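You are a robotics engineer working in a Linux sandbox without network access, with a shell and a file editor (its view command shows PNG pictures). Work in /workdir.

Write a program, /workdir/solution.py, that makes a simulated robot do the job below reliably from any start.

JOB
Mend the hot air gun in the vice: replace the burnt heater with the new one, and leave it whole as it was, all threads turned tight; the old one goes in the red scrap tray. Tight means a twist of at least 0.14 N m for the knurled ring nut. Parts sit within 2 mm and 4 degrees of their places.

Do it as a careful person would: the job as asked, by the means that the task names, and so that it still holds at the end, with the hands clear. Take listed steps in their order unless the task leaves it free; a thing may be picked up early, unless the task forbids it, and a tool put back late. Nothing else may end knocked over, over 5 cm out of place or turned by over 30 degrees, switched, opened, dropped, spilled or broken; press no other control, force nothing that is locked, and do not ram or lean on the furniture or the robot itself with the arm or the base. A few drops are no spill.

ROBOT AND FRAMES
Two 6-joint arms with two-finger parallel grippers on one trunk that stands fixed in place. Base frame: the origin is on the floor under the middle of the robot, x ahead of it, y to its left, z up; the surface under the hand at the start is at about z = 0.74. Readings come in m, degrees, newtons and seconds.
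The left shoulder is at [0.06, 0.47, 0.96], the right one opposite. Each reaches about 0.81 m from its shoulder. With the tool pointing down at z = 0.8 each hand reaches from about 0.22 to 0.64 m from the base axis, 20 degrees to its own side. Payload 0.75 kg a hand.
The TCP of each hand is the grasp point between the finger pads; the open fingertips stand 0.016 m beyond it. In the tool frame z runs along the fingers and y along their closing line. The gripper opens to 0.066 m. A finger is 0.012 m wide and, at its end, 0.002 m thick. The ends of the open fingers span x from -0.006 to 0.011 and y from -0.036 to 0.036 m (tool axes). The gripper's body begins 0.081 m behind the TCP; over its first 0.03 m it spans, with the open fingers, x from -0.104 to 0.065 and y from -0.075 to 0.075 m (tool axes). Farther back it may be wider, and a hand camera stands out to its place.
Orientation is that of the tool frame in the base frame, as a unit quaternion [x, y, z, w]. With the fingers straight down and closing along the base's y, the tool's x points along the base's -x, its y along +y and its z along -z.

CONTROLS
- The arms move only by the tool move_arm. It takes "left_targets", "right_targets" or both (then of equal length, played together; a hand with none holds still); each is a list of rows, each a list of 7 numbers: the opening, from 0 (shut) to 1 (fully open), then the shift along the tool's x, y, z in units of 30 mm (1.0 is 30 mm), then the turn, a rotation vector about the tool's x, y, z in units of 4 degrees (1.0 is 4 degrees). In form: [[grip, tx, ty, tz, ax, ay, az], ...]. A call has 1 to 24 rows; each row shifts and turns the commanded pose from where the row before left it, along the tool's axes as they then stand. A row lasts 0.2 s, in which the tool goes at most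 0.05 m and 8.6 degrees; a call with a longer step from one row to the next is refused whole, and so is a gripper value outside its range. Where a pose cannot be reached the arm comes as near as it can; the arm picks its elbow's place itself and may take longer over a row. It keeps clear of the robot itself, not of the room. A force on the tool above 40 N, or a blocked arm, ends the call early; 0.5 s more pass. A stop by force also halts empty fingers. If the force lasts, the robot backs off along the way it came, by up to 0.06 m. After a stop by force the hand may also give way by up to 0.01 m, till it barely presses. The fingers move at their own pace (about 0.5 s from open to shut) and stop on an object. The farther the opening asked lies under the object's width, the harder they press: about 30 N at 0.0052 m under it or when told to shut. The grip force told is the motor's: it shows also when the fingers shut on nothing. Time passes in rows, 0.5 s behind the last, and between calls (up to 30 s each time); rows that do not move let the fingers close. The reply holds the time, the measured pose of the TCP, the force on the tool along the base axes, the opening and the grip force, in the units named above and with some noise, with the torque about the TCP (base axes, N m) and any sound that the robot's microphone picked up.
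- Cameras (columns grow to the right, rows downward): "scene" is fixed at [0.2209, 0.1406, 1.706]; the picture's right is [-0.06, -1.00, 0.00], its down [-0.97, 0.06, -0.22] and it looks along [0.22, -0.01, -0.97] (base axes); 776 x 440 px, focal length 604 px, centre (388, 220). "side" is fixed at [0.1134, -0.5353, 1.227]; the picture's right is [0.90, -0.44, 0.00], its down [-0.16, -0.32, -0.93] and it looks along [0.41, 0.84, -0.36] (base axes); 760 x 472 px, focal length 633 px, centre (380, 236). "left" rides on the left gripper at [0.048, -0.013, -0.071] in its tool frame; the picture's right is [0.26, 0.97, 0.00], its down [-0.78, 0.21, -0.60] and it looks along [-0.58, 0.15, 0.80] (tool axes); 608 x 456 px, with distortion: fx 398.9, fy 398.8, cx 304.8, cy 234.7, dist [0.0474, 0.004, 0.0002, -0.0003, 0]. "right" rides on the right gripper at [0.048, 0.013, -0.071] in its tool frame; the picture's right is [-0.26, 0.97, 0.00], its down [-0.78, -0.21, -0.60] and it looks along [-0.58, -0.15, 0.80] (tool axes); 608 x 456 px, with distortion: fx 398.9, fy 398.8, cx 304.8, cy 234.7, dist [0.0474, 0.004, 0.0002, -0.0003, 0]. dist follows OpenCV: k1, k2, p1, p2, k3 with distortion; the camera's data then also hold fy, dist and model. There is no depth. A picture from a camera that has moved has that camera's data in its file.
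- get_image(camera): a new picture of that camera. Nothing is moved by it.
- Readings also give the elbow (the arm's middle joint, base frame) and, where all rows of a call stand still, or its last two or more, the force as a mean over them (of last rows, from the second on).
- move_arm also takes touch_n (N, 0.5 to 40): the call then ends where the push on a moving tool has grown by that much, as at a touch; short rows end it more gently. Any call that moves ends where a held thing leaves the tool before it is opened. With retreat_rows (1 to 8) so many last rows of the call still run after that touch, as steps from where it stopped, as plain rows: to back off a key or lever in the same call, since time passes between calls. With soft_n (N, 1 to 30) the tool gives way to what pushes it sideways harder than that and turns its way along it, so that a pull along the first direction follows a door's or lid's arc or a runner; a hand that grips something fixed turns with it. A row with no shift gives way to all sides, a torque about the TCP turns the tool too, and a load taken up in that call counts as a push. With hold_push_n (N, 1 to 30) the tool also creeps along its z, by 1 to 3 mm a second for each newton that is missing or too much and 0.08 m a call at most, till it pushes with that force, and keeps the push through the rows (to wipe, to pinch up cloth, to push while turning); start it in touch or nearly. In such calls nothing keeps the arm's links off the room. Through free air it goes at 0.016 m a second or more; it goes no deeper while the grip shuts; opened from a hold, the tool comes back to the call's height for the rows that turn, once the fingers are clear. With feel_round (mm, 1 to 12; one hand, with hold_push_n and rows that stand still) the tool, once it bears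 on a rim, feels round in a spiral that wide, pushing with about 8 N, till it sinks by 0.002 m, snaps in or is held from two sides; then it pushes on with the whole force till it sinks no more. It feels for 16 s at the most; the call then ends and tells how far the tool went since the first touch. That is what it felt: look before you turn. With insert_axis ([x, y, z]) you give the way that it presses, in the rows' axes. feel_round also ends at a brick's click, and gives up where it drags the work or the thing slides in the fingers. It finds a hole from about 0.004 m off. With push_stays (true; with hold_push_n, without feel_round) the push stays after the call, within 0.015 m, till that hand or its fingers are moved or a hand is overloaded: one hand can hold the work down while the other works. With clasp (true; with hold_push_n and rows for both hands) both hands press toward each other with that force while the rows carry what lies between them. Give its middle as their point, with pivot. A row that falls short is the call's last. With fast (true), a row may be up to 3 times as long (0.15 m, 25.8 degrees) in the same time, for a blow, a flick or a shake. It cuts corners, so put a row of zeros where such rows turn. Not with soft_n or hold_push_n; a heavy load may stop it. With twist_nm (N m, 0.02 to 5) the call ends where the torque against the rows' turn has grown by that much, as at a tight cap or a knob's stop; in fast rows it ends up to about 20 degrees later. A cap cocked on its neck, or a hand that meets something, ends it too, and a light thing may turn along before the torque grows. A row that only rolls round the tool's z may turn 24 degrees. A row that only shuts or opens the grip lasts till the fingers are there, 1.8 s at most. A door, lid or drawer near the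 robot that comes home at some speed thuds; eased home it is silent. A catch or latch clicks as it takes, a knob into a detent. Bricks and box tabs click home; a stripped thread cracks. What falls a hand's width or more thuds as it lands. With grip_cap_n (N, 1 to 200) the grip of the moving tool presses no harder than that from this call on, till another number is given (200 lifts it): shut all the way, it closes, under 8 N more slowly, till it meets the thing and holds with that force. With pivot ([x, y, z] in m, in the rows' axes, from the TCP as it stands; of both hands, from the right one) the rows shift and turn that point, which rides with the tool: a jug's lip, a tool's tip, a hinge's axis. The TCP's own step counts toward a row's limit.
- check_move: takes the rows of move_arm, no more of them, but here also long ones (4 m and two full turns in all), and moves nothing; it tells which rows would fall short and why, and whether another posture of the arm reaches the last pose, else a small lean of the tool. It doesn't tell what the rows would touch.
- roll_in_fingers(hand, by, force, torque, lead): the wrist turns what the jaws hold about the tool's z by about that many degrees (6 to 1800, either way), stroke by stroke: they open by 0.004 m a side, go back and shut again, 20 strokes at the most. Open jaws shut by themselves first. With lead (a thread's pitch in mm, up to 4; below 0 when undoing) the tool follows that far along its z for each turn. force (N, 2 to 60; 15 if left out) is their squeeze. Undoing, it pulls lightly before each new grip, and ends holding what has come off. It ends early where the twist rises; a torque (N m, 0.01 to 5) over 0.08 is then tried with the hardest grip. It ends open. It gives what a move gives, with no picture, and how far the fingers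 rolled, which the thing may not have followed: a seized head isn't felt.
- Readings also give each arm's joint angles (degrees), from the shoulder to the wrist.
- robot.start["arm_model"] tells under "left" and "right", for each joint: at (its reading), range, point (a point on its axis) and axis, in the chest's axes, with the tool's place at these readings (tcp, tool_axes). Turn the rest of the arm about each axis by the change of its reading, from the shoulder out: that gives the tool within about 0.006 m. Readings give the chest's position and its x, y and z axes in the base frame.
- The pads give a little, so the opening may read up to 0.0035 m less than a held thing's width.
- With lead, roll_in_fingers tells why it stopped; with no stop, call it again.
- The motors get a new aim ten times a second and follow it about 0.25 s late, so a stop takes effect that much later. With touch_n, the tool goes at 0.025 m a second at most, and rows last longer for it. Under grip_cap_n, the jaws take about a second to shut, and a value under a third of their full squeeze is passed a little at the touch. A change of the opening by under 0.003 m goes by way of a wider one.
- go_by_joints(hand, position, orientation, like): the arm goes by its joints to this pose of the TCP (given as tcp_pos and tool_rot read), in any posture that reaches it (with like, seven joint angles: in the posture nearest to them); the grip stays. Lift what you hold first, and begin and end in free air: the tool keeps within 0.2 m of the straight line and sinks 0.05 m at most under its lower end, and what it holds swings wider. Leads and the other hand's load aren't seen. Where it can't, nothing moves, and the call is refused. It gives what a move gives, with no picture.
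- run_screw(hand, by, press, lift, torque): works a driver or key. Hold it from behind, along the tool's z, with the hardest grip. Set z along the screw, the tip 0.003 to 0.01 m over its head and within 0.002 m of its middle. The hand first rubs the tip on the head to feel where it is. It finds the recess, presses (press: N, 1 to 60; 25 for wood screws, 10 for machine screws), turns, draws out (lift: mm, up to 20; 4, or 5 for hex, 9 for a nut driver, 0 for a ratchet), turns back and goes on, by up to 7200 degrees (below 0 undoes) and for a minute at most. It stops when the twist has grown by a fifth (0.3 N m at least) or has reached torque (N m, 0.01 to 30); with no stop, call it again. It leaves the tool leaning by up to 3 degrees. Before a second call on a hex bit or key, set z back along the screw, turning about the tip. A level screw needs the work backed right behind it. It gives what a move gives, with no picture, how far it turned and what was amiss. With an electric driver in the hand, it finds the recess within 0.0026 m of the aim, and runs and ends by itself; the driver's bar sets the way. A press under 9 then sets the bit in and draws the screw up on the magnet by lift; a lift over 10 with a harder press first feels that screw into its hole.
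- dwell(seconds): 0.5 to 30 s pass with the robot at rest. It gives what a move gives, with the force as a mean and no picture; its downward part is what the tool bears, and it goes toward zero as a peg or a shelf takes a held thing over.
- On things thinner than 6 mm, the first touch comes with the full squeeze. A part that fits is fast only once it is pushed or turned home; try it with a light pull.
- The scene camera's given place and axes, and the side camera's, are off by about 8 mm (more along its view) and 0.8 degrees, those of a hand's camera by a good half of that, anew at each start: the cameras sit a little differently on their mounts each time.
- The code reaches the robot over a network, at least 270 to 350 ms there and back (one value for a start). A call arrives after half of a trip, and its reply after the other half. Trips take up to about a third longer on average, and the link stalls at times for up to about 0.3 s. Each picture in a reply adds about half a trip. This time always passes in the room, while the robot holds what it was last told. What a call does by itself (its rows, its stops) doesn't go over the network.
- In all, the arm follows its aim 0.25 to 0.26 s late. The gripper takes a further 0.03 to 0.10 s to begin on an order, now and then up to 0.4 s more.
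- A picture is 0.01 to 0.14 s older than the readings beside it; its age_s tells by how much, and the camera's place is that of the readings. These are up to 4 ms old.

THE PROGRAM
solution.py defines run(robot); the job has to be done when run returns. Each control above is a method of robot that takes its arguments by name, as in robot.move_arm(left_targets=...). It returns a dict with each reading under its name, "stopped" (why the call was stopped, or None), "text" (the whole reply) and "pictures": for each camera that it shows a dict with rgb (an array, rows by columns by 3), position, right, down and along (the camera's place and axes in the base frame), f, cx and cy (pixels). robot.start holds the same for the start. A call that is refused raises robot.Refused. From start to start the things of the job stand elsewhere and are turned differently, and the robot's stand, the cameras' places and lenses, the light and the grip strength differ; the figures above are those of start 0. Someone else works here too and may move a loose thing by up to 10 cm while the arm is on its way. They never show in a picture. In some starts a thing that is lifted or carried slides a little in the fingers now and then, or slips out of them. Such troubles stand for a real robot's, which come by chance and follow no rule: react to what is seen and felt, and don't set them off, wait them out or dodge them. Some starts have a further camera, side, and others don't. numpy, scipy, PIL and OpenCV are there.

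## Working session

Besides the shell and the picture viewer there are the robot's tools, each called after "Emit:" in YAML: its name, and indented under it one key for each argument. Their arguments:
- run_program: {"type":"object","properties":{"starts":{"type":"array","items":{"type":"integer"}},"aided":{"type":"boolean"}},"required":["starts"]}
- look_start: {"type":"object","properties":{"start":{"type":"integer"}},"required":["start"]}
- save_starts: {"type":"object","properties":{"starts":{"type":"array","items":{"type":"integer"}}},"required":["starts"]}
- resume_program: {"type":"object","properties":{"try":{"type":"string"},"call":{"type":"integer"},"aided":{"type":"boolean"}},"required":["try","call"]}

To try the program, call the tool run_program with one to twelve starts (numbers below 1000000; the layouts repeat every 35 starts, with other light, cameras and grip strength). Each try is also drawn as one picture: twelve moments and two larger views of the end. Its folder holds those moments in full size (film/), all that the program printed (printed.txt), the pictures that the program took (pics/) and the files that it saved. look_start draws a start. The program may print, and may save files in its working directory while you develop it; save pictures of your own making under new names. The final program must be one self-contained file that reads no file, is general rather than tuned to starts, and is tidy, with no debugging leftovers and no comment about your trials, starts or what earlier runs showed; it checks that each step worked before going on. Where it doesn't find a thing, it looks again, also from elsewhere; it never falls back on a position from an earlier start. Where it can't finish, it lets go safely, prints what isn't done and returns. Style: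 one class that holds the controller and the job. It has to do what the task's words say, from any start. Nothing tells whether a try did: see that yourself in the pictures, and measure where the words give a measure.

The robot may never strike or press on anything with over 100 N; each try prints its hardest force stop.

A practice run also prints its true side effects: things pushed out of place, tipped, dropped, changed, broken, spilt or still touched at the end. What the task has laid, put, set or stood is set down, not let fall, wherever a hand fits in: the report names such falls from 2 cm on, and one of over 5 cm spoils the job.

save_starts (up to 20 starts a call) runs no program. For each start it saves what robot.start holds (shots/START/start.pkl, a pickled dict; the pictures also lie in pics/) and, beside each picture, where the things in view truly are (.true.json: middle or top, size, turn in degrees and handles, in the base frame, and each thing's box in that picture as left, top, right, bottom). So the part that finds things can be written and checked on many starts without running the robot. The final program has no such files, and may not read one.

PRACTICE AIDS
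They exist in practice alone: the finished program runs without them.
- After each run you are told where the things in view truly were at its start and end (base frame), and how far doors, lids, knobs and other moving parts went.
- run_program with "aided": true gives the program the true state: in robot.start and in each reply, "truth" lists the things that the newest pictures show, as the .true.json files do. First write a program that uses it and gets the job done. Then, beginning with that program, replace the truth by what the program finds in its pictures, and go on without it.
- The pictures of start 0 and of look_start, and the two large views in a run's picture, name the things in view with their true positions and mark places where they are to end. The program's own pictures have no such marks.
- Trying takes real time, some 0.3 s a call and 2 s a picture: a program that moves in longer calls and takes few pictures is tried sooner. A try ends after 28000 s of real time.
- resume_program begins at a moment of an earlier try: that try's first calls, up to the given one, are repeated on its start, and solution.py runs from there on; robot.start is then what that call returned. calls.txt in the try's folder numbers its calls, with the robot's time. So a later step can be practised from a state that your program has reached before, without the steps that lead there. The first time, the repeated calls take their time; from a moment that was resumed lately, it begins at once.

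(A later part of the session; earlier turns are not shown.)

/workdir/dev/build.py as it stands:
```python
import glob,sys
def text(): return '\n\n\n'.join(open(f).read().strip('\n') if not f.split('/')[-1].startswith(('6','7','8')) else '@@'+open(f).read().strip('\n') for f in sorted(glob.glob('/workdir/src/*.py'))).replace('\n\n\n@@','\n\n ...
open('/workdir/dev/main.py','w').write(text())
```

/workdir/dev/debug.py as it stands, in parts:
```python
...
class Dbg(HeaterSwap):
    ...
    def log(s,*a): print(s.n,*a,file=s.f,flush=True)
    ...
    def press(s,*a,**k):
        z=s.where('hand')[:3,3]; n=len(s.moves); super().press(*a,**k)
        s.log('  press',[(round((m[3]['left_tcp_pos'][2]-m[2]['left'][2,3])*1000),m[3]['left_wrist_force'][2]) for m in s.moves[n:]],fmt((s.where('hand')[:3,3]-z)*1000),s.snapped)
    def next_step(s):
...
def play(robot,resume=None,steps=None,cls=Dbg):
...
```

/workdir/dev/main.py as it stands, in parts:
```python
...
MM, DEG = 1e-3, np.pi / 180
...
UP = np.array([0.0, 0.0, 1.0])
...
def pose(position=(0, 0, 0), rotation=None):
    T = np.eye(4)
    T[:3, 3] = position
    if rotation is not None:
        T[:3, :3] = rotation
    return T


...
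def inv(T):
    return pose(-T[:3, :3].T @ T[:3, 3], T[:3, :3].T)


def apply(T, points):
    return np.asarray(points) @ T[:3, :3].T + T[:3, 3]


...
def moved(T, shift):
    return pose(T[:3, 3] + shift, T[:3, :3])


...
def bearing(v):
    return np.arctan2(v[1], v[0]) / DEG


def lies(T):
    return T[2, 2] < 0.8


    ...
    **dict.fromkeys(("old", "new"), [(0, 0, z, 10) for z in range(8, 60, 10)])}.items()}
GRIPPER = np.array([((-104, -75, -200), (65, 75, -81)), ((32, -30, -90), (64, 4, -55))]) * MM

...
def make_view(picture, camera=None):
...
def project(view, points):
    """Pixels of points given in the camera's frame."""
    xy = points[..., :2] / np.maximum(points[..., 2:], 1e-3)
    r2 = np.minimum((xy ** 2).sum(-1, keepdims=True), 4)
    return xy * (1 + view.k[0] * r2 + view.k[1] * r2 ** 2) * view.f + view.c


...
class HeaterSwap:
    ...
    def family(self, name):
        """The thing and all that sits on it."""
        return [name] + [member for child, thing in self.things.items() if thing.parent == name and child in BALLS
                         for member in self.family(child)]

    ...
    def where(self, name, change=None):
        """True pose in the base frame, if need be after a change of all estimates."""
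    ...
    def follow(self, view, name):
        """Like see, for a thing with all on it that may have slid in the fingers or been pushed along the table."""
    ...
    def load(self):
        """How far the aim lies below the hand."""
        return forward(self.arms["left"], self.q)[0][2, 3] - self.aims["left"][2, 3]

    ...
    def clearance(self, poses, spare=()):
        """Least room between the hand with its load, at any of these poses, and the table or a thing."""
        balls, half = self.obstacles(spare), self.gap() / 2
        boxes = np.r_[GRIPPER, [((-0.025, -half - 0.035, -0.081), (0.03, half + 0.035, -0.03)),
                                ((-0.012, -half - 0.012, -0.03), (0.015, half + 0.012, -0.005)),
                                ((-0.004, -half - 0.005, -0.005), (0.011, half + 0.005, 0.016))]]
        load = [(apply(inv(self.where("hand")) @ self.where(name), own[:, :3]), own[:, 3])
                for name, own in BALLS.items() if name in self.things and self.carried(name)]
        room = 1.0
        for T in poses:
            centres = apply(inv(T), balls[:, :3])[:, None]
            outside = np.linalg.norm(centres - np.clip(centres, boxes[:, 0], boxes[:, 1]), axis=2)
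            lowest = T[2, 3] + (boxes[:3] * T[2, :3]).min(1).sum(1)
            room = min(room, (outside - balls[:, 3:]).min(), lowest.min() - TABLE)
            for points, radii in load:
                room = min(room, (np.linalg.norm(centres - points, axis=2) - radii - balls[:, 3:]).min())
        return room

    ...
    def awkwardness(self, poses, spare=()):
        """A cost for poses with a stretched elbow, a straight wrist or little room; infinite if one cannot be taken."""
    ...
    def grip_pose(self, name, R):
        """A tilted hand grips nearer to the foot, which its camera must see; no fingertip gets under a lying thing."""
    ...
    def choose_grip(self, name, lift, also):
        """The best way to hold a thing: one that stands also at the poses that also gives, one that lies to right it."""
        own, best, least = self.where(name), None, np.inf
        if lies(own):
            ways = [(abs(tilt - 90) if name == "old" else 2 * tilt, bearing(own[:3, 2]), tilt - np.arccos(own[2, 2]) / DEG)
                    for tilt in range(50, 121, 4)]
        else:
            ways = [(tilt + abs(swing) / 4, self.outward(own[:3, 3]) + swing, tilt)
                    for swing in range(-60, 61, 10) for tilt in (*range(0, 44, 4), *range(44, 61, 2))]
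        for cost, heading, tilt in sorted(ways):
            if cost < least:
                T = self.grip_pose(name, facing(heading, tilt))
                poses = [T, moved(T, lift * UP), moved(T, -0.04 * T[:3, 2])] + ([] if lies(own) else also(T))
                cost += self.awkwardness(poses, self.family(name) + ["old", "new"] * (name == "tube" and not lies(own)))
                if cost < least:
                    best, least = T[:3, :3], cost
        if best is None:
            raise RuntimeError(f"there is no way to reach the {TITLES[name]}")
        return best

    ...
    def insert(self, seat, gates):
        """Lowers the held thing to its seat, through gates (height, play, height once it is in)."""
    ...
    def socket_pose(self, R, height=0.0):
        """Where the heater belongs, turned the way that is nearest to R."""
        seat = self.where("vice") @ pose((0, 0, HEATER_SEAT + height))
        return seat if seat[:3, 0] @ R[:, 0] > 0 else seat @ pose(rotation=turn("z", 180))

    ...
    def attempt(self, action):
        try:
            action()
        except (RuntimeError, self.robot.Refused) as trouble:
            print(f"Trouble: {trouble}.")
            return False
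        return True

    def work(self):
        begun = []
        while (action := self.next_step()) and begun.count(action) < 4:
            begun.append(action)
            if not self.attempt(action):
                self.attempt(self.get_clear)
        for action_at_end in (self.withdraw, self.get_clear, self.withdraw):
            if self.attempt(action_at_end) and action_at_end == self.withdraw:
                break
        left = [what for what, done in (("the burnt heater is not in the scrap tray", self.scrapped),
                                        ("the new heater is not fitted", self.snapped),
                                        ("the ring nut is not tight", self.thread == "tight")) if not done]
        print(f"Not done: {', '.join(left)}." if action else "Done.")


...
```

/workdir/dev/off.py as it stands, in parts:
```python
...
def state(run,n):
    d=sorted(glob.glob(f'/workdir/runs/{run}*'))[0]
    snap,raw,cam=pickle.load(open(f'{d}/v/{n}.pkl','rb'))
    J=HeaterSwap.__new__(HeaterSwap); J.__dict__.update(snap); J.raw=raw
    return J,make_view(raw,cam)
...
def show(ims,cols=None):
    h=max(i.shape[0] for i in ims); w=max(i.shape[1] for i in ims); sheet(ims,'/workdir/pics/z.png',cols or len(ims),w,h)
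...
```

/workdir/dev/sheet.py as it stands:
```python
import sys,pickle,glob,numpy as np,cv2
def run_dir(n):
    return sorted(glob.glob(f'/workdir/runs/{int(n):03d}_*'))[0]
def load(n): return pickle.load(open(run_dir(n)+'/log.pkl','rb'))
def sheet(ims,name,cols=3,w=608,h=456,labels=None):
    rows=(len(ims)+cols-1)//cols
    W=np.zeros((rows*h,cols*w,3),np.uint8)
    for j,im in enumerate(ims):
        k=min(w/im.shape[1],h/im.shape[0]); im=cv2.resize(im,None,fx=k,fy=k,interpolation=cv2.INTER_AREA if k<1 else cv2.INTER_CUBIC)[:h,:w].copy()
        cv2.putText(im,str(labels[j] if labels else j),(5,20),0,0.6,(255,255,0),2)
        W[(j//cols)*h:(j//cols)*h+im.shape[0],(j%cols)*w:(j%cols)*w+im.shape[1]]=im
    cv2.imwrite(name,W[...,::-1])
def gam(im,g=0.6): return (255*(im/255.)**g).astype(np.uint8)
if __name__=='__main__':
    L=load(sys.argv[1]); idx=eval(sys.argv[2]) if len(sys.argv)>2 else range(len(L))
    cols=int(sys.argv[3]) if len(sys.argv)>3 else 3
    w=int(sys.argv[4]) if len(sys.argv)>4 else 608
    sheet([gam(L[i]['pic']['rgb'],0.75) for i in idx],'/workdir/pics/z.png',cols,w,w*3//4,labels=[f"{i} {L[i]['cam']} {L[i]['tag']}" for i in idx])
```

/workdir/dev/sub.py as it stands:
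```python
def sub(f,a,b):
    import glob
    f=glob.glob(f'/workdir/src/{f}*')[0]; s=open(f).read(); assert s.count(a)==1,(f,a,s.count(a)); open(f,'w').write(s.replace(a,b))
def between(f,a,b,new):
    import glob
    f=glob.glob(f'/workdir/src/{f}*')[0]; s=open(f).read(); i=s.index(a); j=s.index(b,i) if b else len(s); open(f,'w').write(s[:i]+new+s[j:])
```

```bash
cd /workdir; ls runs/022_start17/film; python3 - <<'E'
import cv2,numpy as np,glob
a=cv2.imread('start0/pics/000_side.png'); print(a.shape)
fs=sorted(glob.glob('runs/022_start17/film/*.png'))
b=cv2.imread(fs[5]); print(b.shape,fs[5])
h=max(a.shape[0],b.shape[0]); im=np.zeros((h,a.shape[1]+b.shape[1],3),np.uint8); im[:a.shape[0],:a.shape[1]]=a; im[:b.shape[0],a.shape[1]:]=b
cv2.imwrite('pics/z.png',im)
E
```

```text
00_0s.png
01_21s.png
02_49s.png
03_78s.png
04_106s.png
05_140s.png
06_169s.png
07_216s.png
08_274s.png
09_343s.png
10_425s.png
11_516s.png
(472, 760, 3)
(400, 640, 3) runs/022_start17/film/05_140s.png
```

View /workdir/pics/z.png

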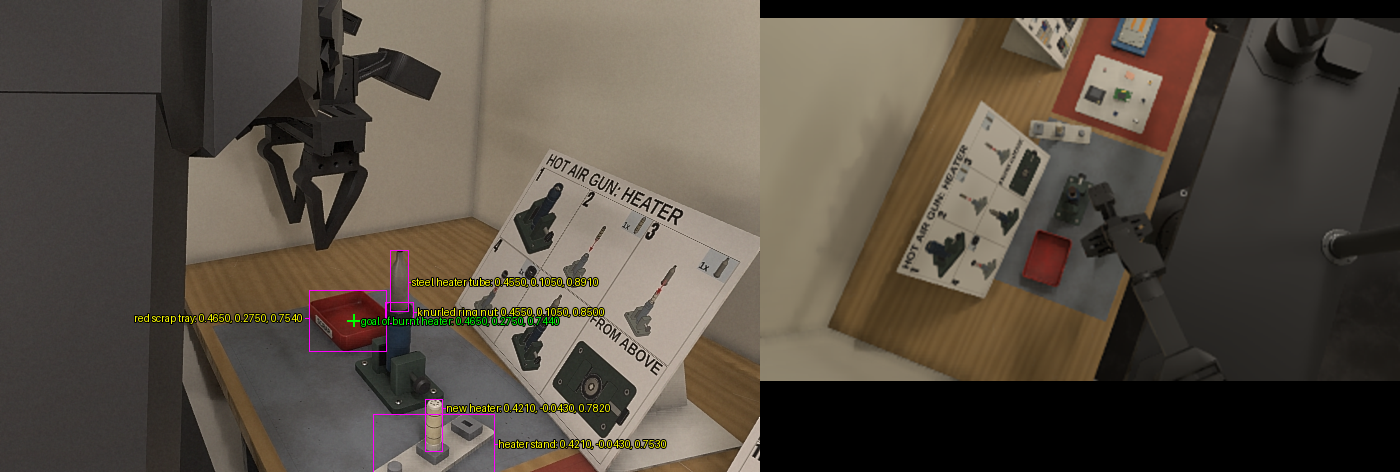

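```bash
cd /workdir; python3 - <<'E'
import sys,pickle,glob; sys.path.insert(0,'/workdir/dev')
from off import *
ims=[]
for s in (1,2,5,11,21,23):
    st=pickle.load(open(f'shots/{s}/start.pkl','rb'))
    p=st['pictures']['side']; v=make_view(p)
    for side in ('right','left'):
        T=inv(v.told)@pose(st[f'{side}_tcp_pos'],Rotation.from_quat(st[f'{side}_tool_rot']).as_matrix())
        c=project(v,apply(T,(0,0,-.11)))
        if not(60<c[0]<700 and 40<c[1]<430): continue
        im=(255*(p['rgb']/255.)**.55).astype(np.uint8).copy()
        for z in (-81,-111,-150,-200):
            pts=project(v,apply(T,np.array([(-104,-75,z),(65,-75,z),(65,75,z),(-104,75,z)])*MM)); cv2.polylines(im,[np.round(pts).astype(np.int32)],True,(0,255,0),1)
            a=np.linspace(0,2*np.pi,30); pts=project(v,apply(T,np.c_[45*np.cos(a),45*np.sin(a),a*0+z]*MM)); cv2.polylines(im,[np.round(pts).astype(np.int32)],True,(255,0,0),1)
        im=np.pad(im,((200,200),(200,200),(0,0))); x,y=np.round(c).astype(int)+200
        ims.append(im[y-170:y+170,x-170:x+170]); print(s,side,c)
show(ims[:8],4)
E
```

```text
1 right [281.1 143.8]
1 left [246.1  50.6]
2 right [431.7  77.9]
2 left [248.6  67. ]
5 right [197.   70.1]
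5 left [331.8  55.5]
21 right [470.4  70.4]
23 right [200.9  85.6]
```

View /workdir/pics/z.png

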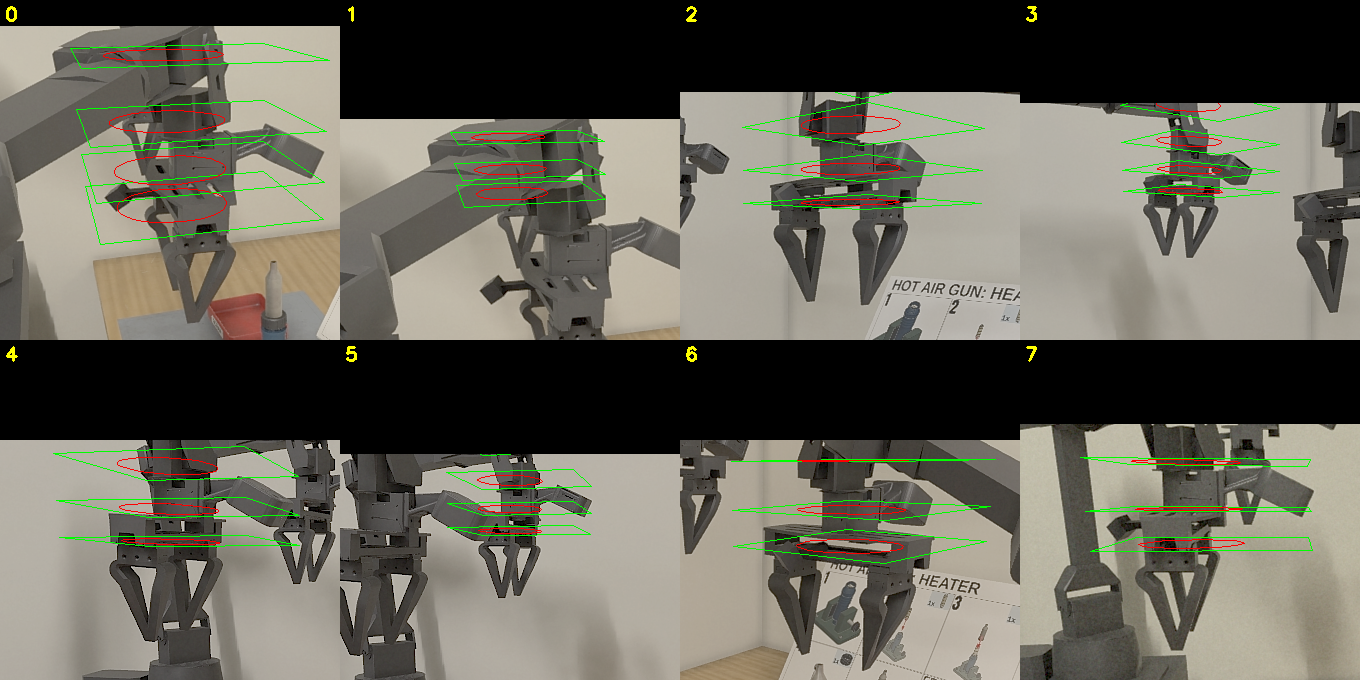

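```bash
cd /workdir; python3 - <<'E'
import sys; sys.path.insert(0,'dev')
from sub import *
sub('30',"GRIPPER = np.array([((-104, -75, -200), (65, 75, -81)), ((32, -30, -90), (64, 4, -55))]) * MM",
"""GRIPPER = MM * np.array([((-45, -45, -220), (42, 45, -140)), ((-110, -45, -140), (42, 45, -111)),
                         ((-104, -75, -111), (65, 75, -81)), ((32, -30, -90), (64, 4, -55))])""")
sub('71',"boxes[:3] * T[2, :3]","boxes[:-2] * T[2, :3]")
sub('84',"""        for action_at_end in (self.withdraw, self.get_clear, self.withdraw):
            if self.attempt(action_at_end) and action_at_end == self.withdraw:
                break
""","""        if not self.attempt(self.withdraw):
            self.attempt(self.get_clear)
            self.attempt(self.withdraw)
""")
E
python3 dev/build.py; python3 - <<'E'
import sys,pickle,glob,re,traceback,time; sys.path.insert(0,'/workdir/dev')
from off import *
J,v=state('026_start17',114)
J.follow(v,'stand')
def at_socket(T):
    start = J.where("new")
    return [J.socket_pose(start[:3, :3], height) @ inv(start) @ T for height in (0, 0.035)]
P=J.things['stand'].pose
for d in [(0,0),(.003,-.003),(-.003,.003),(.006,-.006),(.01,-.01),(.015,-.015),(.02,-.02),(.005,.005),(-.005,-.005)]:
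    J.things['stand'].pose=moved(P,(*d,0)); t=time.time()
    try: R=J.choose_grip('new',.03,at_socket); print(d,round(bearing(R[:,1])-90),round(np.degrees(np.arccos(-R[2,2]))),f'{time.time()-t:.1f}s', J.clearance([J.grip_pose('new',R)],['new']))
    except RuntimeError as e: print(d,e)
E
```

```text
(0, 0) -47 50 4.3s 0.01892382624029771
(0.003, -0.003) -47 54 4.9s 0.01816184056137366
(-0.003, 0.003) -57 48 4.0s 0.019627382426515287
(0.006, -0.006) there is no way to reach the new heater
(0.01, -0.01) there is no way to reach the new heater
(0.015, -0.015) there is no way to reach the new heater
(0.02, -0.02) there is no way to reach the new heater
(0.005, 0.005) -46 50 4.3s 0.01892729450024723
(-0.005, -0.005) -47 50 4.3s 0.018920643368470595
```

```bash
cd /workdir; python3 - <<'E'
import sys; sys.path.insert(0,'dev')
from sub import *
sub('82',"""                poses = [T, moved(T, lift * UP), moved(T, -0.04 * T[:3, 2])] + ([] if lies(own) else also(T))
                cost += self.awkwardness(poses, self.family(name) + ["old", "new"] * (name == "tube" and not lies(own)))
                if cost < least:""","""                poses = [T, moved(T, lift * UP), moved(T, -0.04 * T[:3, 2])]
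                here = self.awkwardness(poses, spare)
                cost += here if lies(own) or cost + here > least else min(self.awkwardness(poses + also(T), spare), here + 300)
                if cost < least:""")
sub('82',"""        own, best, least = self.where(name), None, np.inf
""","""        own, best, least = self.where(name), None, np.inf
        spare = self.family(name) + ["old", "new"] * (name == "tube" and not lies(own))
""")
sub('82',"cost + here > least","cost + here >= least")
E
python3 dev/build.py
cat > dev/inject.py <<'E'
from debug import *
import glob
class Inj(Dbg):
    """plan: [(step, nth drive while held, fraction of that call)]"""
    plan=[]; until=None
    def next_step(s):
        f=super().next_step(); s.cur=f.__name__ if f else None; s.nd=0
        if s.until and not s.plan and s.cur in s.until: return None
        return f
    def drive(s,last,pace=0.03,side='left'):
        if s.held and side=='left':
            if s.plan and s.plan[0][:2]==(s.cur,s.nd):
                frac=s.plan[0][2]; s.plan=s.plan[1:]; r=s.robot; mv=r.move_arm
                def m(**k):
                    del r.move_arm; rows=k['left_targets']; i=min(int(frac*len(rows)),len(rows)-3)
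                    for j in (i,i+1): rows[j][0]=0.55
                    s.log('  INJECT drop row',i,'of',len(rows)); return mv(**k)
                r.move_arm=m
            s.nd+=1
        return super().drive(last,pace,side)
    def snap(s): return {k:v for k,v in super().snap().items() if k not in('plan','until')}
def auto(robot,table):
    """table: {(run, call): (plan, until)} or {start: (plan, until)}"""
    st=robot.start
    for key,(plan,until) in table.items():
        if isinstance(key,int):
            if st['clock']>0: continue
            s0=pickle.load(open(f'/workdir/shots/{key%35}/start.pkl','rb'))
            if np.linalg.norm(np.subtract(s0['left_tcp_pos'],st['left_tcp_pos']))>.003: continue
            res=None
        else:
            ck=pickle.load(open(f'/workdir/runs/{key[0]}/ck_{key[1]}.pkl','rb'))['state']
            if not(0<=st['clock']-ck['clock']+.01<8 and np.linalg.norm(np.subtract(ck['left_tcp_pos'],st['left_tcp_pos']))<.002): continue
            res=(key[0],f'ck_{key[1]}')
        Inj.plan,Inj.until=plan,until; return play(robot,resume=res,cls=Inj)
    print('no entry'); return play(robot,cls=Inj) if st['clock']==0 else None
E
sed -i 's/def restore(s,path): s.__dict__.update(pickle.load(open(path,.rb.)))/def restore(s,path): s.undone=1200; s.__dict__.update(pickle.load(open(path,"rb")))/' dev/debug.py
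cat > solution.py <<'E'
import sys; sys.path.insert(0,'/workdir/dev')
from inject import auto
def run(robot): auto(robot,{
 0:([('park_tube',1,.5)],['scrap_old']),
 3:([('park_tube',0,.85)],['scrap_old']),
 7:([('scrap_old',0,.8)],['fit_new']),
 8:([('scrap_old',1,.5)],['fit_new']),
 9:([('fit_new',0,.8)],['refit_tube']),
 11:([('fit_new',2,.5)],['refit_tube']),
 })
E
grep -E "  go|====|grip" runs/026_start5/log.txt | sed -n '/park_tube/,/tighten/p' | cut -c1-60 | paste - - | head -40
```

```text
48 ===== park_tube t 106.3	50   go [503.5 157.6 948.1] h-35 t4 err [0.4 -0.1 -0.1] 0.4 
52   go [506.5 155.4 898.3] h-35 t4 err [0.0 0.8 -1.4] 0.3 4	53   go [506.5 155.5 898.3] h-35 t4 err [0.1 0.6 -1.1] 0.2 0
54   grip 0.0209 23.8	55   go [507.0 156.0 972.7] h-35 t4 err [-0.0 -0.2 1.7] 0.1 
57   go [395.9 255.1 974.3] h-33 t3 err [0.5 0.5 -1.3] 0.1 5	58   go [395.9 255.1 819.9] h-33 t3 err [-0.1 0.0 0.2] 0.2 3
60   go [395.9 255.1 787.9] h-33 t3 err [0.1 -0.0 2.3] 0.3 5	63   go [395.9 254.6 860.7] h-33 t3 err [1.3 -1.1 0.6] 0.3 4
63 ===== scrap_old t 140.7	65   go [397.1 253.4 943.0] h-33 t3 err [-0.5 0.0 0.7] 0.2 2
66   go [506.7 155.3 943.0] h-35 t0 err [0.4 0.4 0.1] 0.2 3s	68   go [505.8 156.1 892.8] h-35 t0 err [-0.5 0.6 -2.1] 0.3 
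71   go [505.9 156.0 892.1] h-35 t0 err [-0.0 0.1 -1.8] 0.2 	72   grip 0.0162 23.8
73   go [505.7 156.3 920.6] h-35 t0 err [0.5 0.1 1.0] 0.1 4s	75   go [513.5 346.3 921.3] h-87 t50 err [-0.3 -0.9 0.2] 0.3
76   go [513.5 346.3 831.9] h-87 t50 err [-0.1 -1.8 0.4] 0.6	78   go [513.1 346.1 801.9] h-87 t50 err [0.6 -1.0 -0.2] 0.5
80   go [513.3 346.2 781.9] h-87 t50 err [1.9 -1.6 0.9] 0.5 	82   go [514.6 344.7 842.3] h-86 t50 err [1.2 -0.9 1.7] 0.4 
82 ===== fit_new t 190.2	83   go [515.8 343.9 896.3] h-87 t50 err [-0.8 -0.0 -0.1] 0.
84   go [410.4 46.5 896.3] h-48 t0 err [1.6 1.4 -2.3] 0.8 6s	87   go [463.0 28.5 851.2] h-48 t12 err [0.7 1.7 -4.2] 0.6 3
89   go [469.9 21.1 802.3] h-48 t12 err [0.9 0.4 0.4] 0.2 5s	90   go [470.0 20.8 802.2] h-48 t12 err [0.6 0.2 0.5] 0.2 0s
91   grip 0.0162 24.0	92   go [471.1 21.4 833.0] h-48 t12 err [0.4 0.1 0.2] 0.1 4s
94   go [471.4 21.9 925.0] h-48 t12 err [-0.1 0.2 -4.9] 0.5 	95   go [506.5 156.2 925.0] h-23 t12 err [-1.3 -0.4 1.2] 0.3
97   go [506.5 156.3 910.0] h-22 t12 err [-0.6 1.4 -2.6] 0.3	122   go [496.4 158.8 940.6] h-21 t12 err [0.2 -1.0 1.7] 0.2
122 ===== refit_tube t 272.0	123   go [331.3 265.5 887.7] h-33 t0 err [-0.6 -0.6 -0.9] 0.
126   go [393.4 257.1 839.9] h-33 t4 err [1.8 -1.7 0.7] 0.6 	128   go [396.7 255.0 790.0] h-33 t4 err [-1.3 -0.6 -1.0] 0.
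130   go [396.5 255.1 790.1] h-33 t4 err [0.0 0.6 -1.9] 0.4 	131   grip 0.0209 23.9
132   go [397.4 255.5 818.4] h-33 t4 err [1.2 -0.5 -0.2] 0.3	134   go [398.4 255.2 983.0] h-33 t4 err [-0.5 -0.3 -0.5] 0.
135   go [506.8 155.8 983.0] h-35 t3 err [1.3 1.4 -1.2] 0.3 	137   go [506.7 155.8 968.0] h-35 t3 err [-0.5 -0.9 -2.5] 0.
181 ===== tighten_nut t 436.9	
```

Emit:
run_program:
  starts: [0,3,7,8,9,11]
  aided: true

```text
start 0: the program ran to its end; ended at 557 s after 211 calls; force stops 1, the hardest at 45 N; side effects: none; picture: runs/027_start0/film.png
truly, at the start (base frame, m): steel heater tube middle [0.455, 0.105, 0.891], turned -90.0 degrees; new heater middle [0.421, -0.043, 0.782], turned -74.0 degrees; knurled ring nut middle [0.455, 0.105, 0.85], turned -90.0 degrees; scrap top [0.465, 0.275, 0.744], turned -87.0 degrees; earpiece middle [0.373, -0.163, 0.754], turned -95.0 degrees; heater stand middle [0.421, -0.043, 0.753], turned -74.0 degrees; red scrap tray middle [0.465, 0.275, 0.754], turned -87.0 degrees; wide camera middle [0.433, -0.163, 0.755], turned -98.0 degrees; main camera middle [0.373, -0.225, 0.755], turned -84.0 degrees; main board middle [0.433, -0.221, 0.754], turned -87.0 degrees; front camera middle [0.373, -0.283, 0.754], turned -86.0 degrees; small parts board middle [0.445, -0.225, 0.746], turned -90.0 degrees; main board cover middle [0.505, -0.195, 0.752], turned -93.0 degrees; copper shield can middle [0.433, -0.283, 0.752], turned -94.0 degrees; vibration motor middle [0.505, -0.275, 0.754], turned -90.0 degrees
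truly, at the end (base frame, m): steel heater tube middle [0.395, 0.151, 0.783], turned -89.0 degrees; new heater middle [0.421, -0.043, 0.782], turned -74.0 degrees; knurled ring nut middle [0.395, 0.151, 0.747], turned 88.0 degrees; burnt heater middle [0.455, 0.105, 0.871], turned -90.0 degrees; scrap top [0.465, 0.275, 0.744], turned -87.0 degrees; red scrap tray middle [0.465, 0.275, 0.754], turned -87.0 degrees; front camera middle [0.373, -0.283, 0.754], turned -86.0 degrees; main camera middle [0.373, -0.225, 0.755], turned -84.0 degrees; copper shield can middle [0.433, -0.283, 0.752], turned -94.0 degrees; main board middle [0.433, -0.221, 0.754], turned -87.0 degrees; earpiece middle [0.373, -0.163, 0.754], turned -95.0 degrees; empty phone frame middle [0.465, -0.45, 0.754], turned -90.0 degrees; small parts board middle [0.445, -0.225, 0.746], turned -90.0 degrees; wide camera middle [0.433, -0.163, 0.755], turned -98.0 degrees; vibration motor middle [0.505, -0.275, 0.754], turned -90.0 degrees; main board cover middle [0.505, -0.195, 0.752], turned -93.0 degrees
Trouble: the heater tube has slipped.
Trouble: the heater tube was not found.
Trouble: the heater tube was not found.
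Trouble: stopped in row 10 (left hand): the force on the tool passed its limit at 45 N (the readings are from after the stop); the commanded pose is now the measured one.
Trouble: the heater tube was not found.
Not done: the burnt heater is not in the scrap tray, the new heater is not fitted, the ring nut is not tight.

start 3: the program ran to its end; ended at 200 s after 87 calls; force stops 0; side effects: none; picture: runs/027_start3/film.png
truly, at the start (base frame, m): steel heater tube middle [0.455, 0.105, 0.891], turned -90.0 degrees; new heater middle [0.446, -0.063, 0.782], turned -89.0 degrees; knurled ring nut middle [0.455, 0.105, 0.85], turned -90.0 degrees; scrap top [0.465, 0.275, 0.744], turned -87.0 degrees; earpiece middle [0.373, -0.163, 0.754], turned -95.0 degrees; main camera middle [0.373, -0.225, 0.755], turned -84.0 degrees; wide camera middle [0.433, -0.163, 0.755], turned -98.0 degrees; heater stand middle [0.446, -0.063, 0.753], turned -89.0 degrees; main board middle [0.433, -0.221, 0.754], turned -87.0 degrees; red scrap tray middle [0.465, 0.275, 0.754], turned -87.0 degrees; front camera middle [0.373, -0.283, 0.754], turned -86.0 degrees; small parts board middle [0.445, -0.225, 0.746], turned -90.0 degrees; main board cover middle [0.505, -0.195, 0.752], turned -93.0 degrees; copper shield can middle [0.433, -0.283, 0.752], turned -94.0 degrees; vibration motor middle [0.505, -0.275, 0.754], turned -90.0 degrees
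truly, at the end (base frame, m): steel heater tube middle [0.346, 0.185, 0.783], turned -131.0 degrees; new heater middle [0.446, -0.063, 0.782], turned -89.0 degrees; knurled ring nut middle [0.346, 0.185, 0.747], turned 58.0 degrees; burnt heater middle [0.455, 0.105, 0.871], turned -90.0 degrees; scrap top [0.465, 0.275, 0.744], turned -87.0 degrees; front camera middle [0.373, -0.283, 0.754], turned -86.0 degrees; main camera middle [0.373, -0.225, 0.755], turned -84.0 degrees; red scrap tray middle [0.465, 0.275, 0.754], turned -87.0 degrees; copper shield can middle [0.433, -0.283, 0.752], turned -94.0 degrees; main board middle [0.433, -0.221, 0.754], turned -87.0 degrees; earpiece middle [0.373, -0.163, 0.754], turned -95.0 degrees; empty phone frame middle [0.465, -0.45, 0.754], turned -90.0 degrees; small parts board middle [0.445, -0.225, 0.746], turned -90.0 degrees; wide camera middle [0.433, -0.163, 0.755], turned -98.0 degrees; vibration motor middle [0.505, -0.275, 0.754], turned -90.0 degrees; main board cover middle [0.505, -0.195, 0.752], turned -93.0 degrees
Trouble: the heater tube has slipped.
Done.

start 7: the program ran to its end; ended at 463 s after 152 calls; force stops 0; side effects: none; picture: runs/027_start7/film.png
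truly, at the start (base frame, m): steel heater tube middle [0.455, 0.105, 0.891], turned -90.0 degrees; new heater middle [0.415, -0.047, 0.782], turned -103.0 degrees; knurled ring nut middle [0.455, 0.105, 0.85], turned -90.0 degrees; scrap top [0.465, 0.275, 0.744], turned -87.0 degrees; heater stand middle [0.415, -0.047, 0.753], turned -103.0 degrees; earpiece middle [0.373, -0.163, 0.754], turned -95.0 degrees; wide camera middle [0.433, -0.163, 0.755], turned -98.0 degrees; main camera middle [0.373, -0.225, 0.755], turned -84.0 degrees; main board middle [0.433, -0.221, 0.754], turned -87.0 degrees; main board cover middle [0.505, -0.195, 0.752], turned -93.0 degrees; small parts board middle [0.445, -0.225, 0.746], turned -90.0 degrees; red scrap tray middle [0.465, 0.275, 0.754], turned -87.0 degrees; front camera middle [0.373, -0.283, 0.754], turned -86.0 degrees; copper shield can middle [0.433, -0.283, 0.752], turned -94.0 degrees; hot air gun leaflet middle [0.691, 0.015, 0.873], turned -89.0 degrees; vibration motor middle [0.505, -0.275, 0.754], turned -90.0 degrees
truly, at the end (base frame, m): steel heater tube middle [0.345, 0.184, 0.783], turned -91.0 degrees; new heater middle [0.415, -0.047, 0.782], turned -103.0 degrees; knurled ring nut middle [0.345, 0.183, 0.747], turned 101.0 degrees; burnt heater middle [0.461, 0.277, 0.753], turned -177.0 degrees; scrap top [0.466, 0.275, 0.744], turned -87.0 degrees; front camera middle [0.373, -0.283, 0.754], turned -86.0 degrees; red scrap tray middle [0.466, 0.275, 0.754], turned -87.0 degrees; main camera middle [0.373, -0.225, 0.755], turned -84.0 degrees; copper shield can middle [0.433, -0.283, 0.752], turned -94.0 degrees; main board middle [0.433, -0.221, 0.754], turned -87.0 degrees; earpiece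 middle [0.373, -0.163, 0.754], turned -95.0 degrees; empty phone frame middle [0.465, -0.45, 0.754], turned -90.0 degrees; small parts board middle [0.445, -0.225, 0.746], turned -90.0 degrees; vibration motor middle [0.505, -0.275, 0.754], turned -90.0 degrees; wide camera middle [0.433, -0.163, 0.755], turned -98.0 degrees; main board cover middle [0.505, -0.195, 0.752], turned -93.0 degrees
Trouble: the burnt heater has slipped.
Trouble: the burnt heater was not found.
Done.

start 8: the program ran to its end; ended at 231 s after 103 calls; force stops 0; side effects: hg burnt was dropped, not set down; picture: runs/027_start8/film.png
truly, at the start (base frame, m): steel heater tube middle [0.455, 0.105, 0.891], turned -90.0 degrees; new heater middle [0.354, -0.021, 0.782], turned -90.0 degrees; knurled ring nut middle [0.455, 0.105, 0.85], turned -90.0 degrees; scrap top [0.465, 0.275, 0.744], turned -87.0 degrees; heater stand middle [0.354, -0.021, 0.753], turned -90.0 degrees; earpiece middle [0.373, -0.163, 0.754], turned -95.0 degrees; wide camera middle [0.433, -0.163, 0.755], turned -98.0 degrees; main camera middle [0.373, -0.225, 0.755], turned -84.0 degrees; main board middle [0.433, -0.221, 0.754], turned -87.0 degrees; red scrap tray middle [0.465, 0.275, 0.754], turned -87.0 degrees; small parts board middle [0.445, -0.225, 0.746], turned -90.0 degrees; front camera middle [0.373, -0.283, 0.754], turned -86.0 degrees; main board cover middle [0.505, -0.195, 0.752], turned -93.0 degrees
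truly, at the end (base frame, m): steel heater tube middle [0.346, 0.185, 0.783], turned -132.0 degrees; new heater middle [0.354, -0.021, 0.782], turned -90.0 degrees; knurled ring nut middle [0.347, 0.185, 0.747], turned 61.0 degrees; burnt heater middle [0.492, 0.183, 0.749], turned 107.0 degrees; scrap top [0.466, 0.285, 0.744], turned -87.0 degrees; front camera middle [0.373, -0.283, 0.754], turned -86.0 degrees; red scrap tray middle [0.466, 0.285, 0.754], turned -87.0 degrees; main camera middle [0.373, -0.225, 0.755], turned -84.0 degrees; copper shield can middle [0.433, -0.283, 0.752], turned -94.0 degrees; main board middle [0.433, -0.221, 0.754], turned -87.0 degrees; earpiece middle [0.373, -0.163, 0.754], turned -95.0 degrees; empty phone frame middle [0.465, -0.45, 0.754], turned -90.0 degrees; small parts board middle [0.445, -0.225, 0.746], turned -90.0 degrees; vibration motor middle [0.505, -0.275, 0.754], turned -90.0 degrees; wide camera middle [0.433, -0.163, 0.755], turned -98.0 degrees; main board cover middle [0.505, -0.195, 0.752], turned -93.0 degrees
Trouble: the burnt heater has slipped.
Trouble: there is no way to reach the burnt heater.
Trouble: there is no way to reach the burnt heater.
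Trouble: there is no way to reach the burnt heater.
Not done: the burnt heater is not in the scrap tray, the new heater is not fitted, the ring nut is not tight.

start 9: the program ran to its end; ended at 374 s after 157 calls; force stops 0; side effects: none; picture: runs/027_start9/film.png
truly, at the start (base frame, m): steel heater tube middle [0.455, 0.105, 0.891], turned -90.0 degrees; new heater middle [0.406, -0.074, 0.782], turned -87.0 degrees; knurled ring nut middle [0.455, 0.105, 0.85], turned -90.0 degrees; scrap top [0.465, 0.275, 0.744], turned -87.0 degrees; earpiece middle [0.373, -0.163, 0.754], turned -95.0 degrees; heater stand middle [0.406, -0.074, 0.753], turned -87.0 degrees; wide camera middle [0.433, -0.163, 0.755], turned -98.0 degrees; main camera middle [0.373, -0.225, 0.755], turned -84.0 degrees; red scrap tray middle [0.465, 0.275, 0.754], turned -87.0 degrees; main board middle [0.433, -0.221, 0.754], turned -87.0 degrees; front camera middle [0.373, -0.283, 0.754], turned -86.0 degrees; small parts board middle [0.445, -0.225, 0.746], turned -90.0 degrees; main board cover middle [0.505, -0.195, 0.752], turned -93.0 degrees; copper shield can middle [0.433, -0.283, 0.752], turned -94.0 degrees
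truly, at the end (base frame, m): steel heater tube middle [0.343, 0.185, 0.783], turned -90.0 degrees; new heater middle [0.455, 0.105, 0.871], turned -90.0 degrees; knurled ring nut middle [0.344, 0.185, 0.747], turned 101.0 degrees; burnt heater middle [0.461, 0.277, 0.753], turned -177.0 degrees; scrap top [0.465, 0.275, 0.744], turned -87.0 degrees; front camera middle [0.373, -0.283, 0.754], turned -86.0 degrees; red scrap tray middle [0.465, 0.275, 0.754], turned -87.0 degrees; main camera middle [0.373, -0.225, 0.755], turned -84.0 degrees; copper shield can middle [0.433, -0.283, 0.752], turned -94.0 degrees; main board middle [0.433, -0.221, 0.754], turned -87.0 degrees; earpiece middle [0.373, -0.163, 0.754], turned -95.0 degrees; empty phone frame middle [0.465, -0.45, 0.754], turned -90.0 degrees; small parts board middle [0.445, -0.225, 0.746], turned -90.0 degrees; wide camera middle [0.433, -0.163, 0.755], turned -98.0 degrees; vibration motor middle [0.505, -0.275, 0.754], turned -90.0 degrees; main board cover middle [0.505, -0.195, 0.752], turned -93.0 degrees
Trouble: the new heater has slipped.
Done.

start 11: the program ran to its end; ended at 306 s after 122 calls; force stops 0; side effects: none; picture: runs/027_start11/film.png
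truly, at the start (base frame, m): steel heater tube middle [0.455, 0.105, 0.891], turned -90.0 degrees; new heater middle [0.498, -0.026, 0.782], turned -91.0 degrees; knurled ring nut middle [0.455, 0.105, 0.85], turned -90.0 degrees; scrap top [0.465, 0.275, 0.744], turned -87.0 degrees; earpiece middle [0.373, -0.163, 0.754], turned -95.0 degrees; wide camera middle [0.433, -0.163, 0.755], turned -98.0 degrees; main camera middle [0.373, -0.225, 0.755], turned -84.0 degrees; main board middle [0.433, -0.221, 0.754], turned -87.0 degrees; heater stand middle [0.498, -0.026, 0.753], turned -91.0 degrees; small parts board middle [0.445, -0.225, 0.746], turned -90.0 degrees; main board cover middle [0.505, -0.195, 0.752], turned -93.0 degrees; front camera middle [0.373, -0.283, 0.754], turned -86.0 degrees; red scrap tray middle [0.465, 0.275, 0.754], turned -87.0 degrees; vibration motor middle [0.505, -0.275, 0.754], turned -90.0 degrees
truly, at the end (base frame, m): steel heater tube middle [0.344, 0.186, 0.783], turned -91.0 degrees; new heater middle [0.476, -0.014, 0.755], turned 176.0 degrees; knurled ring nut middle [0.344, 0.186, 0.747], turned 102.0 degrees; burnt heater middle [0.461, 0.278, 0.753], turned -178.0 degrees; scrap top [0.465, 0.275, 0.744], turned -87.0 degrees; front camera middle [0.373, -0.283, 0.754], turned -86.0 degrees; red scrap tray middle [0.465, 0.275, 0.754], turned -87.0 degrees; main camera middle [0.373, -0.225, 0.755], turned -84.0 degrees; copper shield can middle [0.433, -0.283, 0.752], turned -94.0 degrees; main board middle [0.433, -0.221, 0.754], turned -87.0 degrees; earpiece middle [0.373, -0.163, 0.754], turned -95.0 degrees; empty phone frame middle [0.465, -0.45, 0.754], turned -90.0 degrees; small parts board middle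 [0.445, -0.225, 0.746], turned -90.0 degrees; wide camera middle [0.433, -0.163, 0.755], turned -98.0 degrees; vibration motor middle [0.505, -0.275, 0.754], turned -90.0 degrees; main board cover middle [0.505, -0.195, 0.752], turned -93.0 degrees
Trouble: the new heater has slipped.
Trouble: there is no way to reach the new heater.
Trouble: there is no way to reach the new heater.
Trouble: there is no way to reach the new heater.
Not done: the new heater is not fitted, the ring nut is not tight.
```

```bash
cd /workdir; cp -r src src_v5; for s in 0 7; do echo "--- $s"; sed -n '/INJECT/,$p' runs/027_start$s/log.txt | grep -vE "  go|nudge" | sed 's/  */ /g' | cut -c1-150 | head -48; done
```

```text
--- 0
60 INJECT drop row 6 of 13
61 !! None ['heard: thud']
61 TROUBLE park_tube the heater tube has slipped
62 ===== find_lost t 138.5
65 fol OK 0.70 n516 s0 vice:0.72 old:0.66 D[1.6 0.5 -0.7 -4.6 0.9 2.8] old[-0.1 2.2 1.0]y0 t0.4/0 
65 search tube True [605.3 181.7 759.4] tube[213.0 -2.9 -30.0] t97.2/13
67 fol FAIL 0.30/0.32 n214 s11 tube:0.49 nut:0.19 D[1.6 0.5 -0.7 -4.6 0.9 2.8] tube[213.0 -2.9 -30.0] t97.2/13 nut[211.3 26.3 11.5] t97.2/0 
69 fol OK 0.66 n603 s2 vice:0.69 old:0.65 D[1.6 0.6 -0.9 -4.8 0.9 3.1] old[-0.5 2.0 0.9]y1 t0.9/0 
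69 search tube False 
71 fol OK 0.67 n537 s4 vice:0.67 old:0.68 D[1.4 0.7 -1.3 -4.3 0.9 2.9] old[-0.1 1.4 0.6]y0 t0.7/0 
71 search tube False 
74 fol OK 0.66 n430 s1 vice:0.68 old:0.64 D[1.4 0.7 -1.1 -4.6 1.0 3.0] old[-0.2 1.5 0.4]y0 t0.7/0 
74 search tube False 
77 fol OK 0.72 n293 s0 vice:0.75 old:0.65 D[1.4 0.7 -1.1 -4.6 1.0 3.0] old[-0.5 1.3 0.4]y0 t0.7/0 
77 search tube True [241.1 428.4 756.9] tube[-193.9 286.4 -29.0] t92.6/13
80 fol FAIL 0.28/0.27 n191 s10 tube:0.19 nut:0.40 D[1.4 0.7 -1.1 -4.6 1.0 3.0] tube[-193.9 286.4 -29.0] t92.6/13 nut[-159.5 280.4 9.6] t92.5/0 
83 fol FAIL 0.00 n0 s0 D[1.4 0.7 -1.1 -4.6 1.0 3.0] old[-0.5 1.3 0.4]y0 t0.7/0 
83 search tube False 
87 fol FAIL 0.00 n0 s0 D[1.4 0.7 -1.1 -4.6 1.0 3.0] old[-0.5 1.3 0.4]y0 t0.7/0 
87 search tube False 
90 fol OK 0.55 n75 s0 vice:0.58 D[1.5 0.7 -1.0 -5.3 1.5 2.9] old[-0.5 1.4 0.4]y0 t0.7/0 
90 search tube False 
92 fol OK 0.71 n294 s0 vice:0.74 old:0.63 D[1.5 0.7 -1.0 -5.3 1.4 2.9] old[-0.7 1.3 0.4]y0 t0.7/0 
92 search tube True [604.0 -13.5 758.0] tube[205.1 -197.8 -28.9] t93.9/13
94 fol FAIL 0.40/0.43 WIDE n38 s3 tube:0.47 nut:0.32 D[1.5 0.7 -1.0 -5.3 1.4 2.9] tube[205.1 -197.8 -28.9] t93.9/13 nut[209.1 -167.0 10.6] t93.9/0 
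96 fol OK 0.74 n286 s1 vice:0.76 old:0.64 D[1.7 0.7 -1.3 -4.9 1.1 3.0] old[-0.4 0.9 0.4]y0 t0.6/0 
96 search tube True [496.7 73.0 758.8] tube[61.8 -69.7 -27.9] t93.7/13
96 TROUBLE find_lost the heater tube was not found
98 ===== find_lost t 252.0
101 fol OK 0.72 n288 s1 vice:0.75 old:0.62 D[1.7 0.7 -1.3 -5.0 1.0 2.9] old[-0.4 0.8 0.3]y0 t0.6/0 
101 search tube False 
104 fol OK 0.67 n818 s1 vice:0.67 old:0.67 D[1.7 1.0 -1.7 -4.8 1.2 2.8] old[-0.4 0.9 0.3]y0 t0.5/0 
104 search tube False 
108 fol OK 0.75 n180 s0 vice:0.76 D[1.7 1.0 -1.7 -4.7 1.3 3.0] old[-0.4 0.9 0.3]y0 t0.6/0 
108 search tube False 
112 fol FAIL 0.48 n281 s0 vice:0.48 old:0.50 D[1.7 1.0 -1.7 -4.7 1.3 3.0] 
112 search tube False 
116 fol FAIL 0.00 n0 s0 D[1.7 1.0 -1.7 -4.7 1.3 3.0] 
116 search tube False 
118 fol FAIL 0.00 n0 s0 D[1.7 1.0 -1.7 -4.7 1.3 3.0] 
118 search tube False 
121 fol FAIL 0.00 n0 s0 D[1.7 1.0 -1.7 -4.7 1.3 3.0] 
121 search tube False 
121 TROUBLE find_lost the heater tube was not found
123 ===== find_lost t 316.7
127 fol FAIL 0.00 n0 s0 D[1.7 1.0 -1.7 -4.7 1.3 3.0] 
127 search tube False 
130 fol FAIL 0.00 n0 s0 D[1.7 1.0 -1.7 -4.7 1.3 3.0] 
--- 7
72 INJECT drop row 10 of 13
73 !! None ['heard: pop']
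73 TROUBLE scrap_old the burnt heater has slipped
75 ===== find_lost t 169.6
78 fol OK 0.71 n427 s0 vice:0.72 D[-0.4 0.2 -0.4 2.1 0.0 3.1] 
78 search old False 
80 fol OK 0.71 n427 s0 vice:0.71 D[-0.5 0.2 -0.4 2.1 -0.1 3.3] 
80 search old False 
83 fol OK 0.71 n392 s1 vice:0.72 D[-0.3 0.0 -0.0 1.9 -0.2 3.1] 
83 search old True [426.9 102.1 746.8] old[4.7 -1.2 -122.1]y5 t84.6/0
86 fol FAIL 0.40/0.45 WIDE n50 s13 old:0.51 D[-0.3 0.0 -0.0 1.9 -0.2 3.1] old[4.7 -1.2 -122.1]y5 t84.6/0 
88 fol OK 0.72 n441 s0 vice:0.72 D[-0.4 -0.1 -0.0 2.0 -0.2 3.0] 
88 search old False 
90 fol OK 0.71 n422 s0 vice:0.71 D[-0.6 -0.1 -0.1 2.2 -0.2 3.1] 
90 search old False 
93 fol OK 0.70 n385 s0 vice:0.71 D[-0.4 -0.1 0.1 2.0 -0.3 2.9] 
93 search old True [425.9 102.6 747.1] old[3.7 -1.0 -122.2]y10 t85.3/0
96 fol FAIL 0.42/0.43 n48 s7 old:0.47 D[-0.4 -0.1 0.1 2.0 -0.3 2.9] old[3.7 -1.0 -122.2]y10 t85.3/0 
98 fol OK 0.72 n443 s0 vice:0.72 D[-0.5 -0.1 -0.0 2.1 -0.2 2.8] 
98 search old False 
100 fol OK 0.70 n424 s0 vice:0.71 D[-0.6 -0.1 -0.0 2.2 -0.1 3.0] 
100 search old False 
103 fol OK 0.71 n384 s0 vice:0.72 D[-0.5 -0.2 0.2 2.1 -0.4 2.9] 
103 search old True [427.1 103.1 748.9] old[5.1 -1.4 -121.7]y-4 t87.6/0
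105 fol FAIL 0.44/0.45 n47 s3 old:0.48 D[-0.5 -0.2 0.2 2.1 -0.4 2.9] old[5.1 -1.4 -121.7]y-4 t87.6/0 
107 fol OK 0.72 n428 s0 vice:0.73 D[-0.5 -0.2 0.0 2.1 -0.2 2.7] 
107 search old False 
109 fol OK 0.71 n424 s0 vice:0.72 D[-0.5 -0.1 0.0 2.2 -0.2 3.0] 
109 search old False 
112 fol OK 0.71 n385 s0 vice:0.72 D[-0.3 -0.2 0.2 1.9 -0.4 2.9] 
112 search old True [427.0 102.9 748.0] old[4.8 -0.3 -120.2]y4 t83.4/0
112 TROUBLE find_lost the burnt heater was not found
113 ===== find_lost t 336.4
116 fol OK 0.71 n427 s0 vice:0.72 D[-0.4 -0.2 0.2 2.0 -0.4 2.8] 
116 search old False 
118 fol OK 0.72 n420 s0 vice:0.73 D[-0.4 -0.2 0.2 2.0 -0.3 3.1] 
118 search old False 
121 fol OK 0.70 n387 s0 vice:0.71 D[-0.4 -0.3 0.3 2.0 -0.5 2.9] 
121 search old False 
124 fol OK 0.72 n220 s0 vice:0.74 D[-0.4 -0.3 0.3 2.0 -0.5 2.9] 
124 search old True [473.8 -211.8 750.9] old[-13.4 -324.2 -120.6]y-42 t89.0/0
127 fol FAIL 0.00/0.00 n0 s0 D[-0.4 -0.3 0.3 2.0 -0.5 2.9] old[-13.4 -324.2 -120.6]y-42 t89.0/0 
129 fol OK 0.71 n191 s0 vice:0.73 D[-0.5 -0.3 0.3 2.1 -0.5 3.1] 
129 search old False 
131 fol OK 0.72 n341 s0 vice:0.73 D[-0.4 -0.2 0.3 2.0 -0.5 3.1] 
131 search old True [453.7 102.0 838.1] old[-1.4 -3.2 -0.9]y-0 t0.4/0
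133 fol OK 0.74 n671 s0 vice:0.76 old:0.69 D[-0.5 -0.1 0.0 2.1 -0.2 2.8] old[-1.2 -3.0 -1.0]y-0 t0.1/0 
133 ===== scrap_old t 415.1
```

```bash
cd /workdir; cat dev/show.py | head -20; python3 - <<'E'
import sys; sys.path.insert(0,'dev')
from off import *
ims=[cv2.imread(f'runs/027_start{s}/v/{n}.jpg')[...,::-1] for s,n in ((0,65),(0,69),(0,74),(0,77),(7,78),(7,83))]
show([cv2.resize(i,(608,456)) if i.shape[1]>608 else i for i in ims],3)
E
```

```text
import sys,glob,cv2; sys.path.insert(0,'/workdir/dev')
from sheet import sheet
d=sorted(glob.glob(f'/workdir/runs/{sys.argv[1]}*'))[0]; have=sorted(int(f.split('/')[-1][:-4]) for f in glob.glob(d+'/v/*.jpg'))
idx=[]
for a in sys.argv[2].split(','):
    lo,hi=(a.split('-')*2)[:2]; idx+=[i for i in have if int(lo)<=i<=int(hi)]
cols=int(sys.argv[3]) if len(sys.argv)>3 else 3; w=int(sys.argv[4]) if len(sys.argv)>4 else 500
sheet([cv2.imread(f'{d}/v/{i}.jpg')[...,::-1] for i in idx],'/workdir/pics/z.png',cols,w,w*3//4,labels=idx)
```

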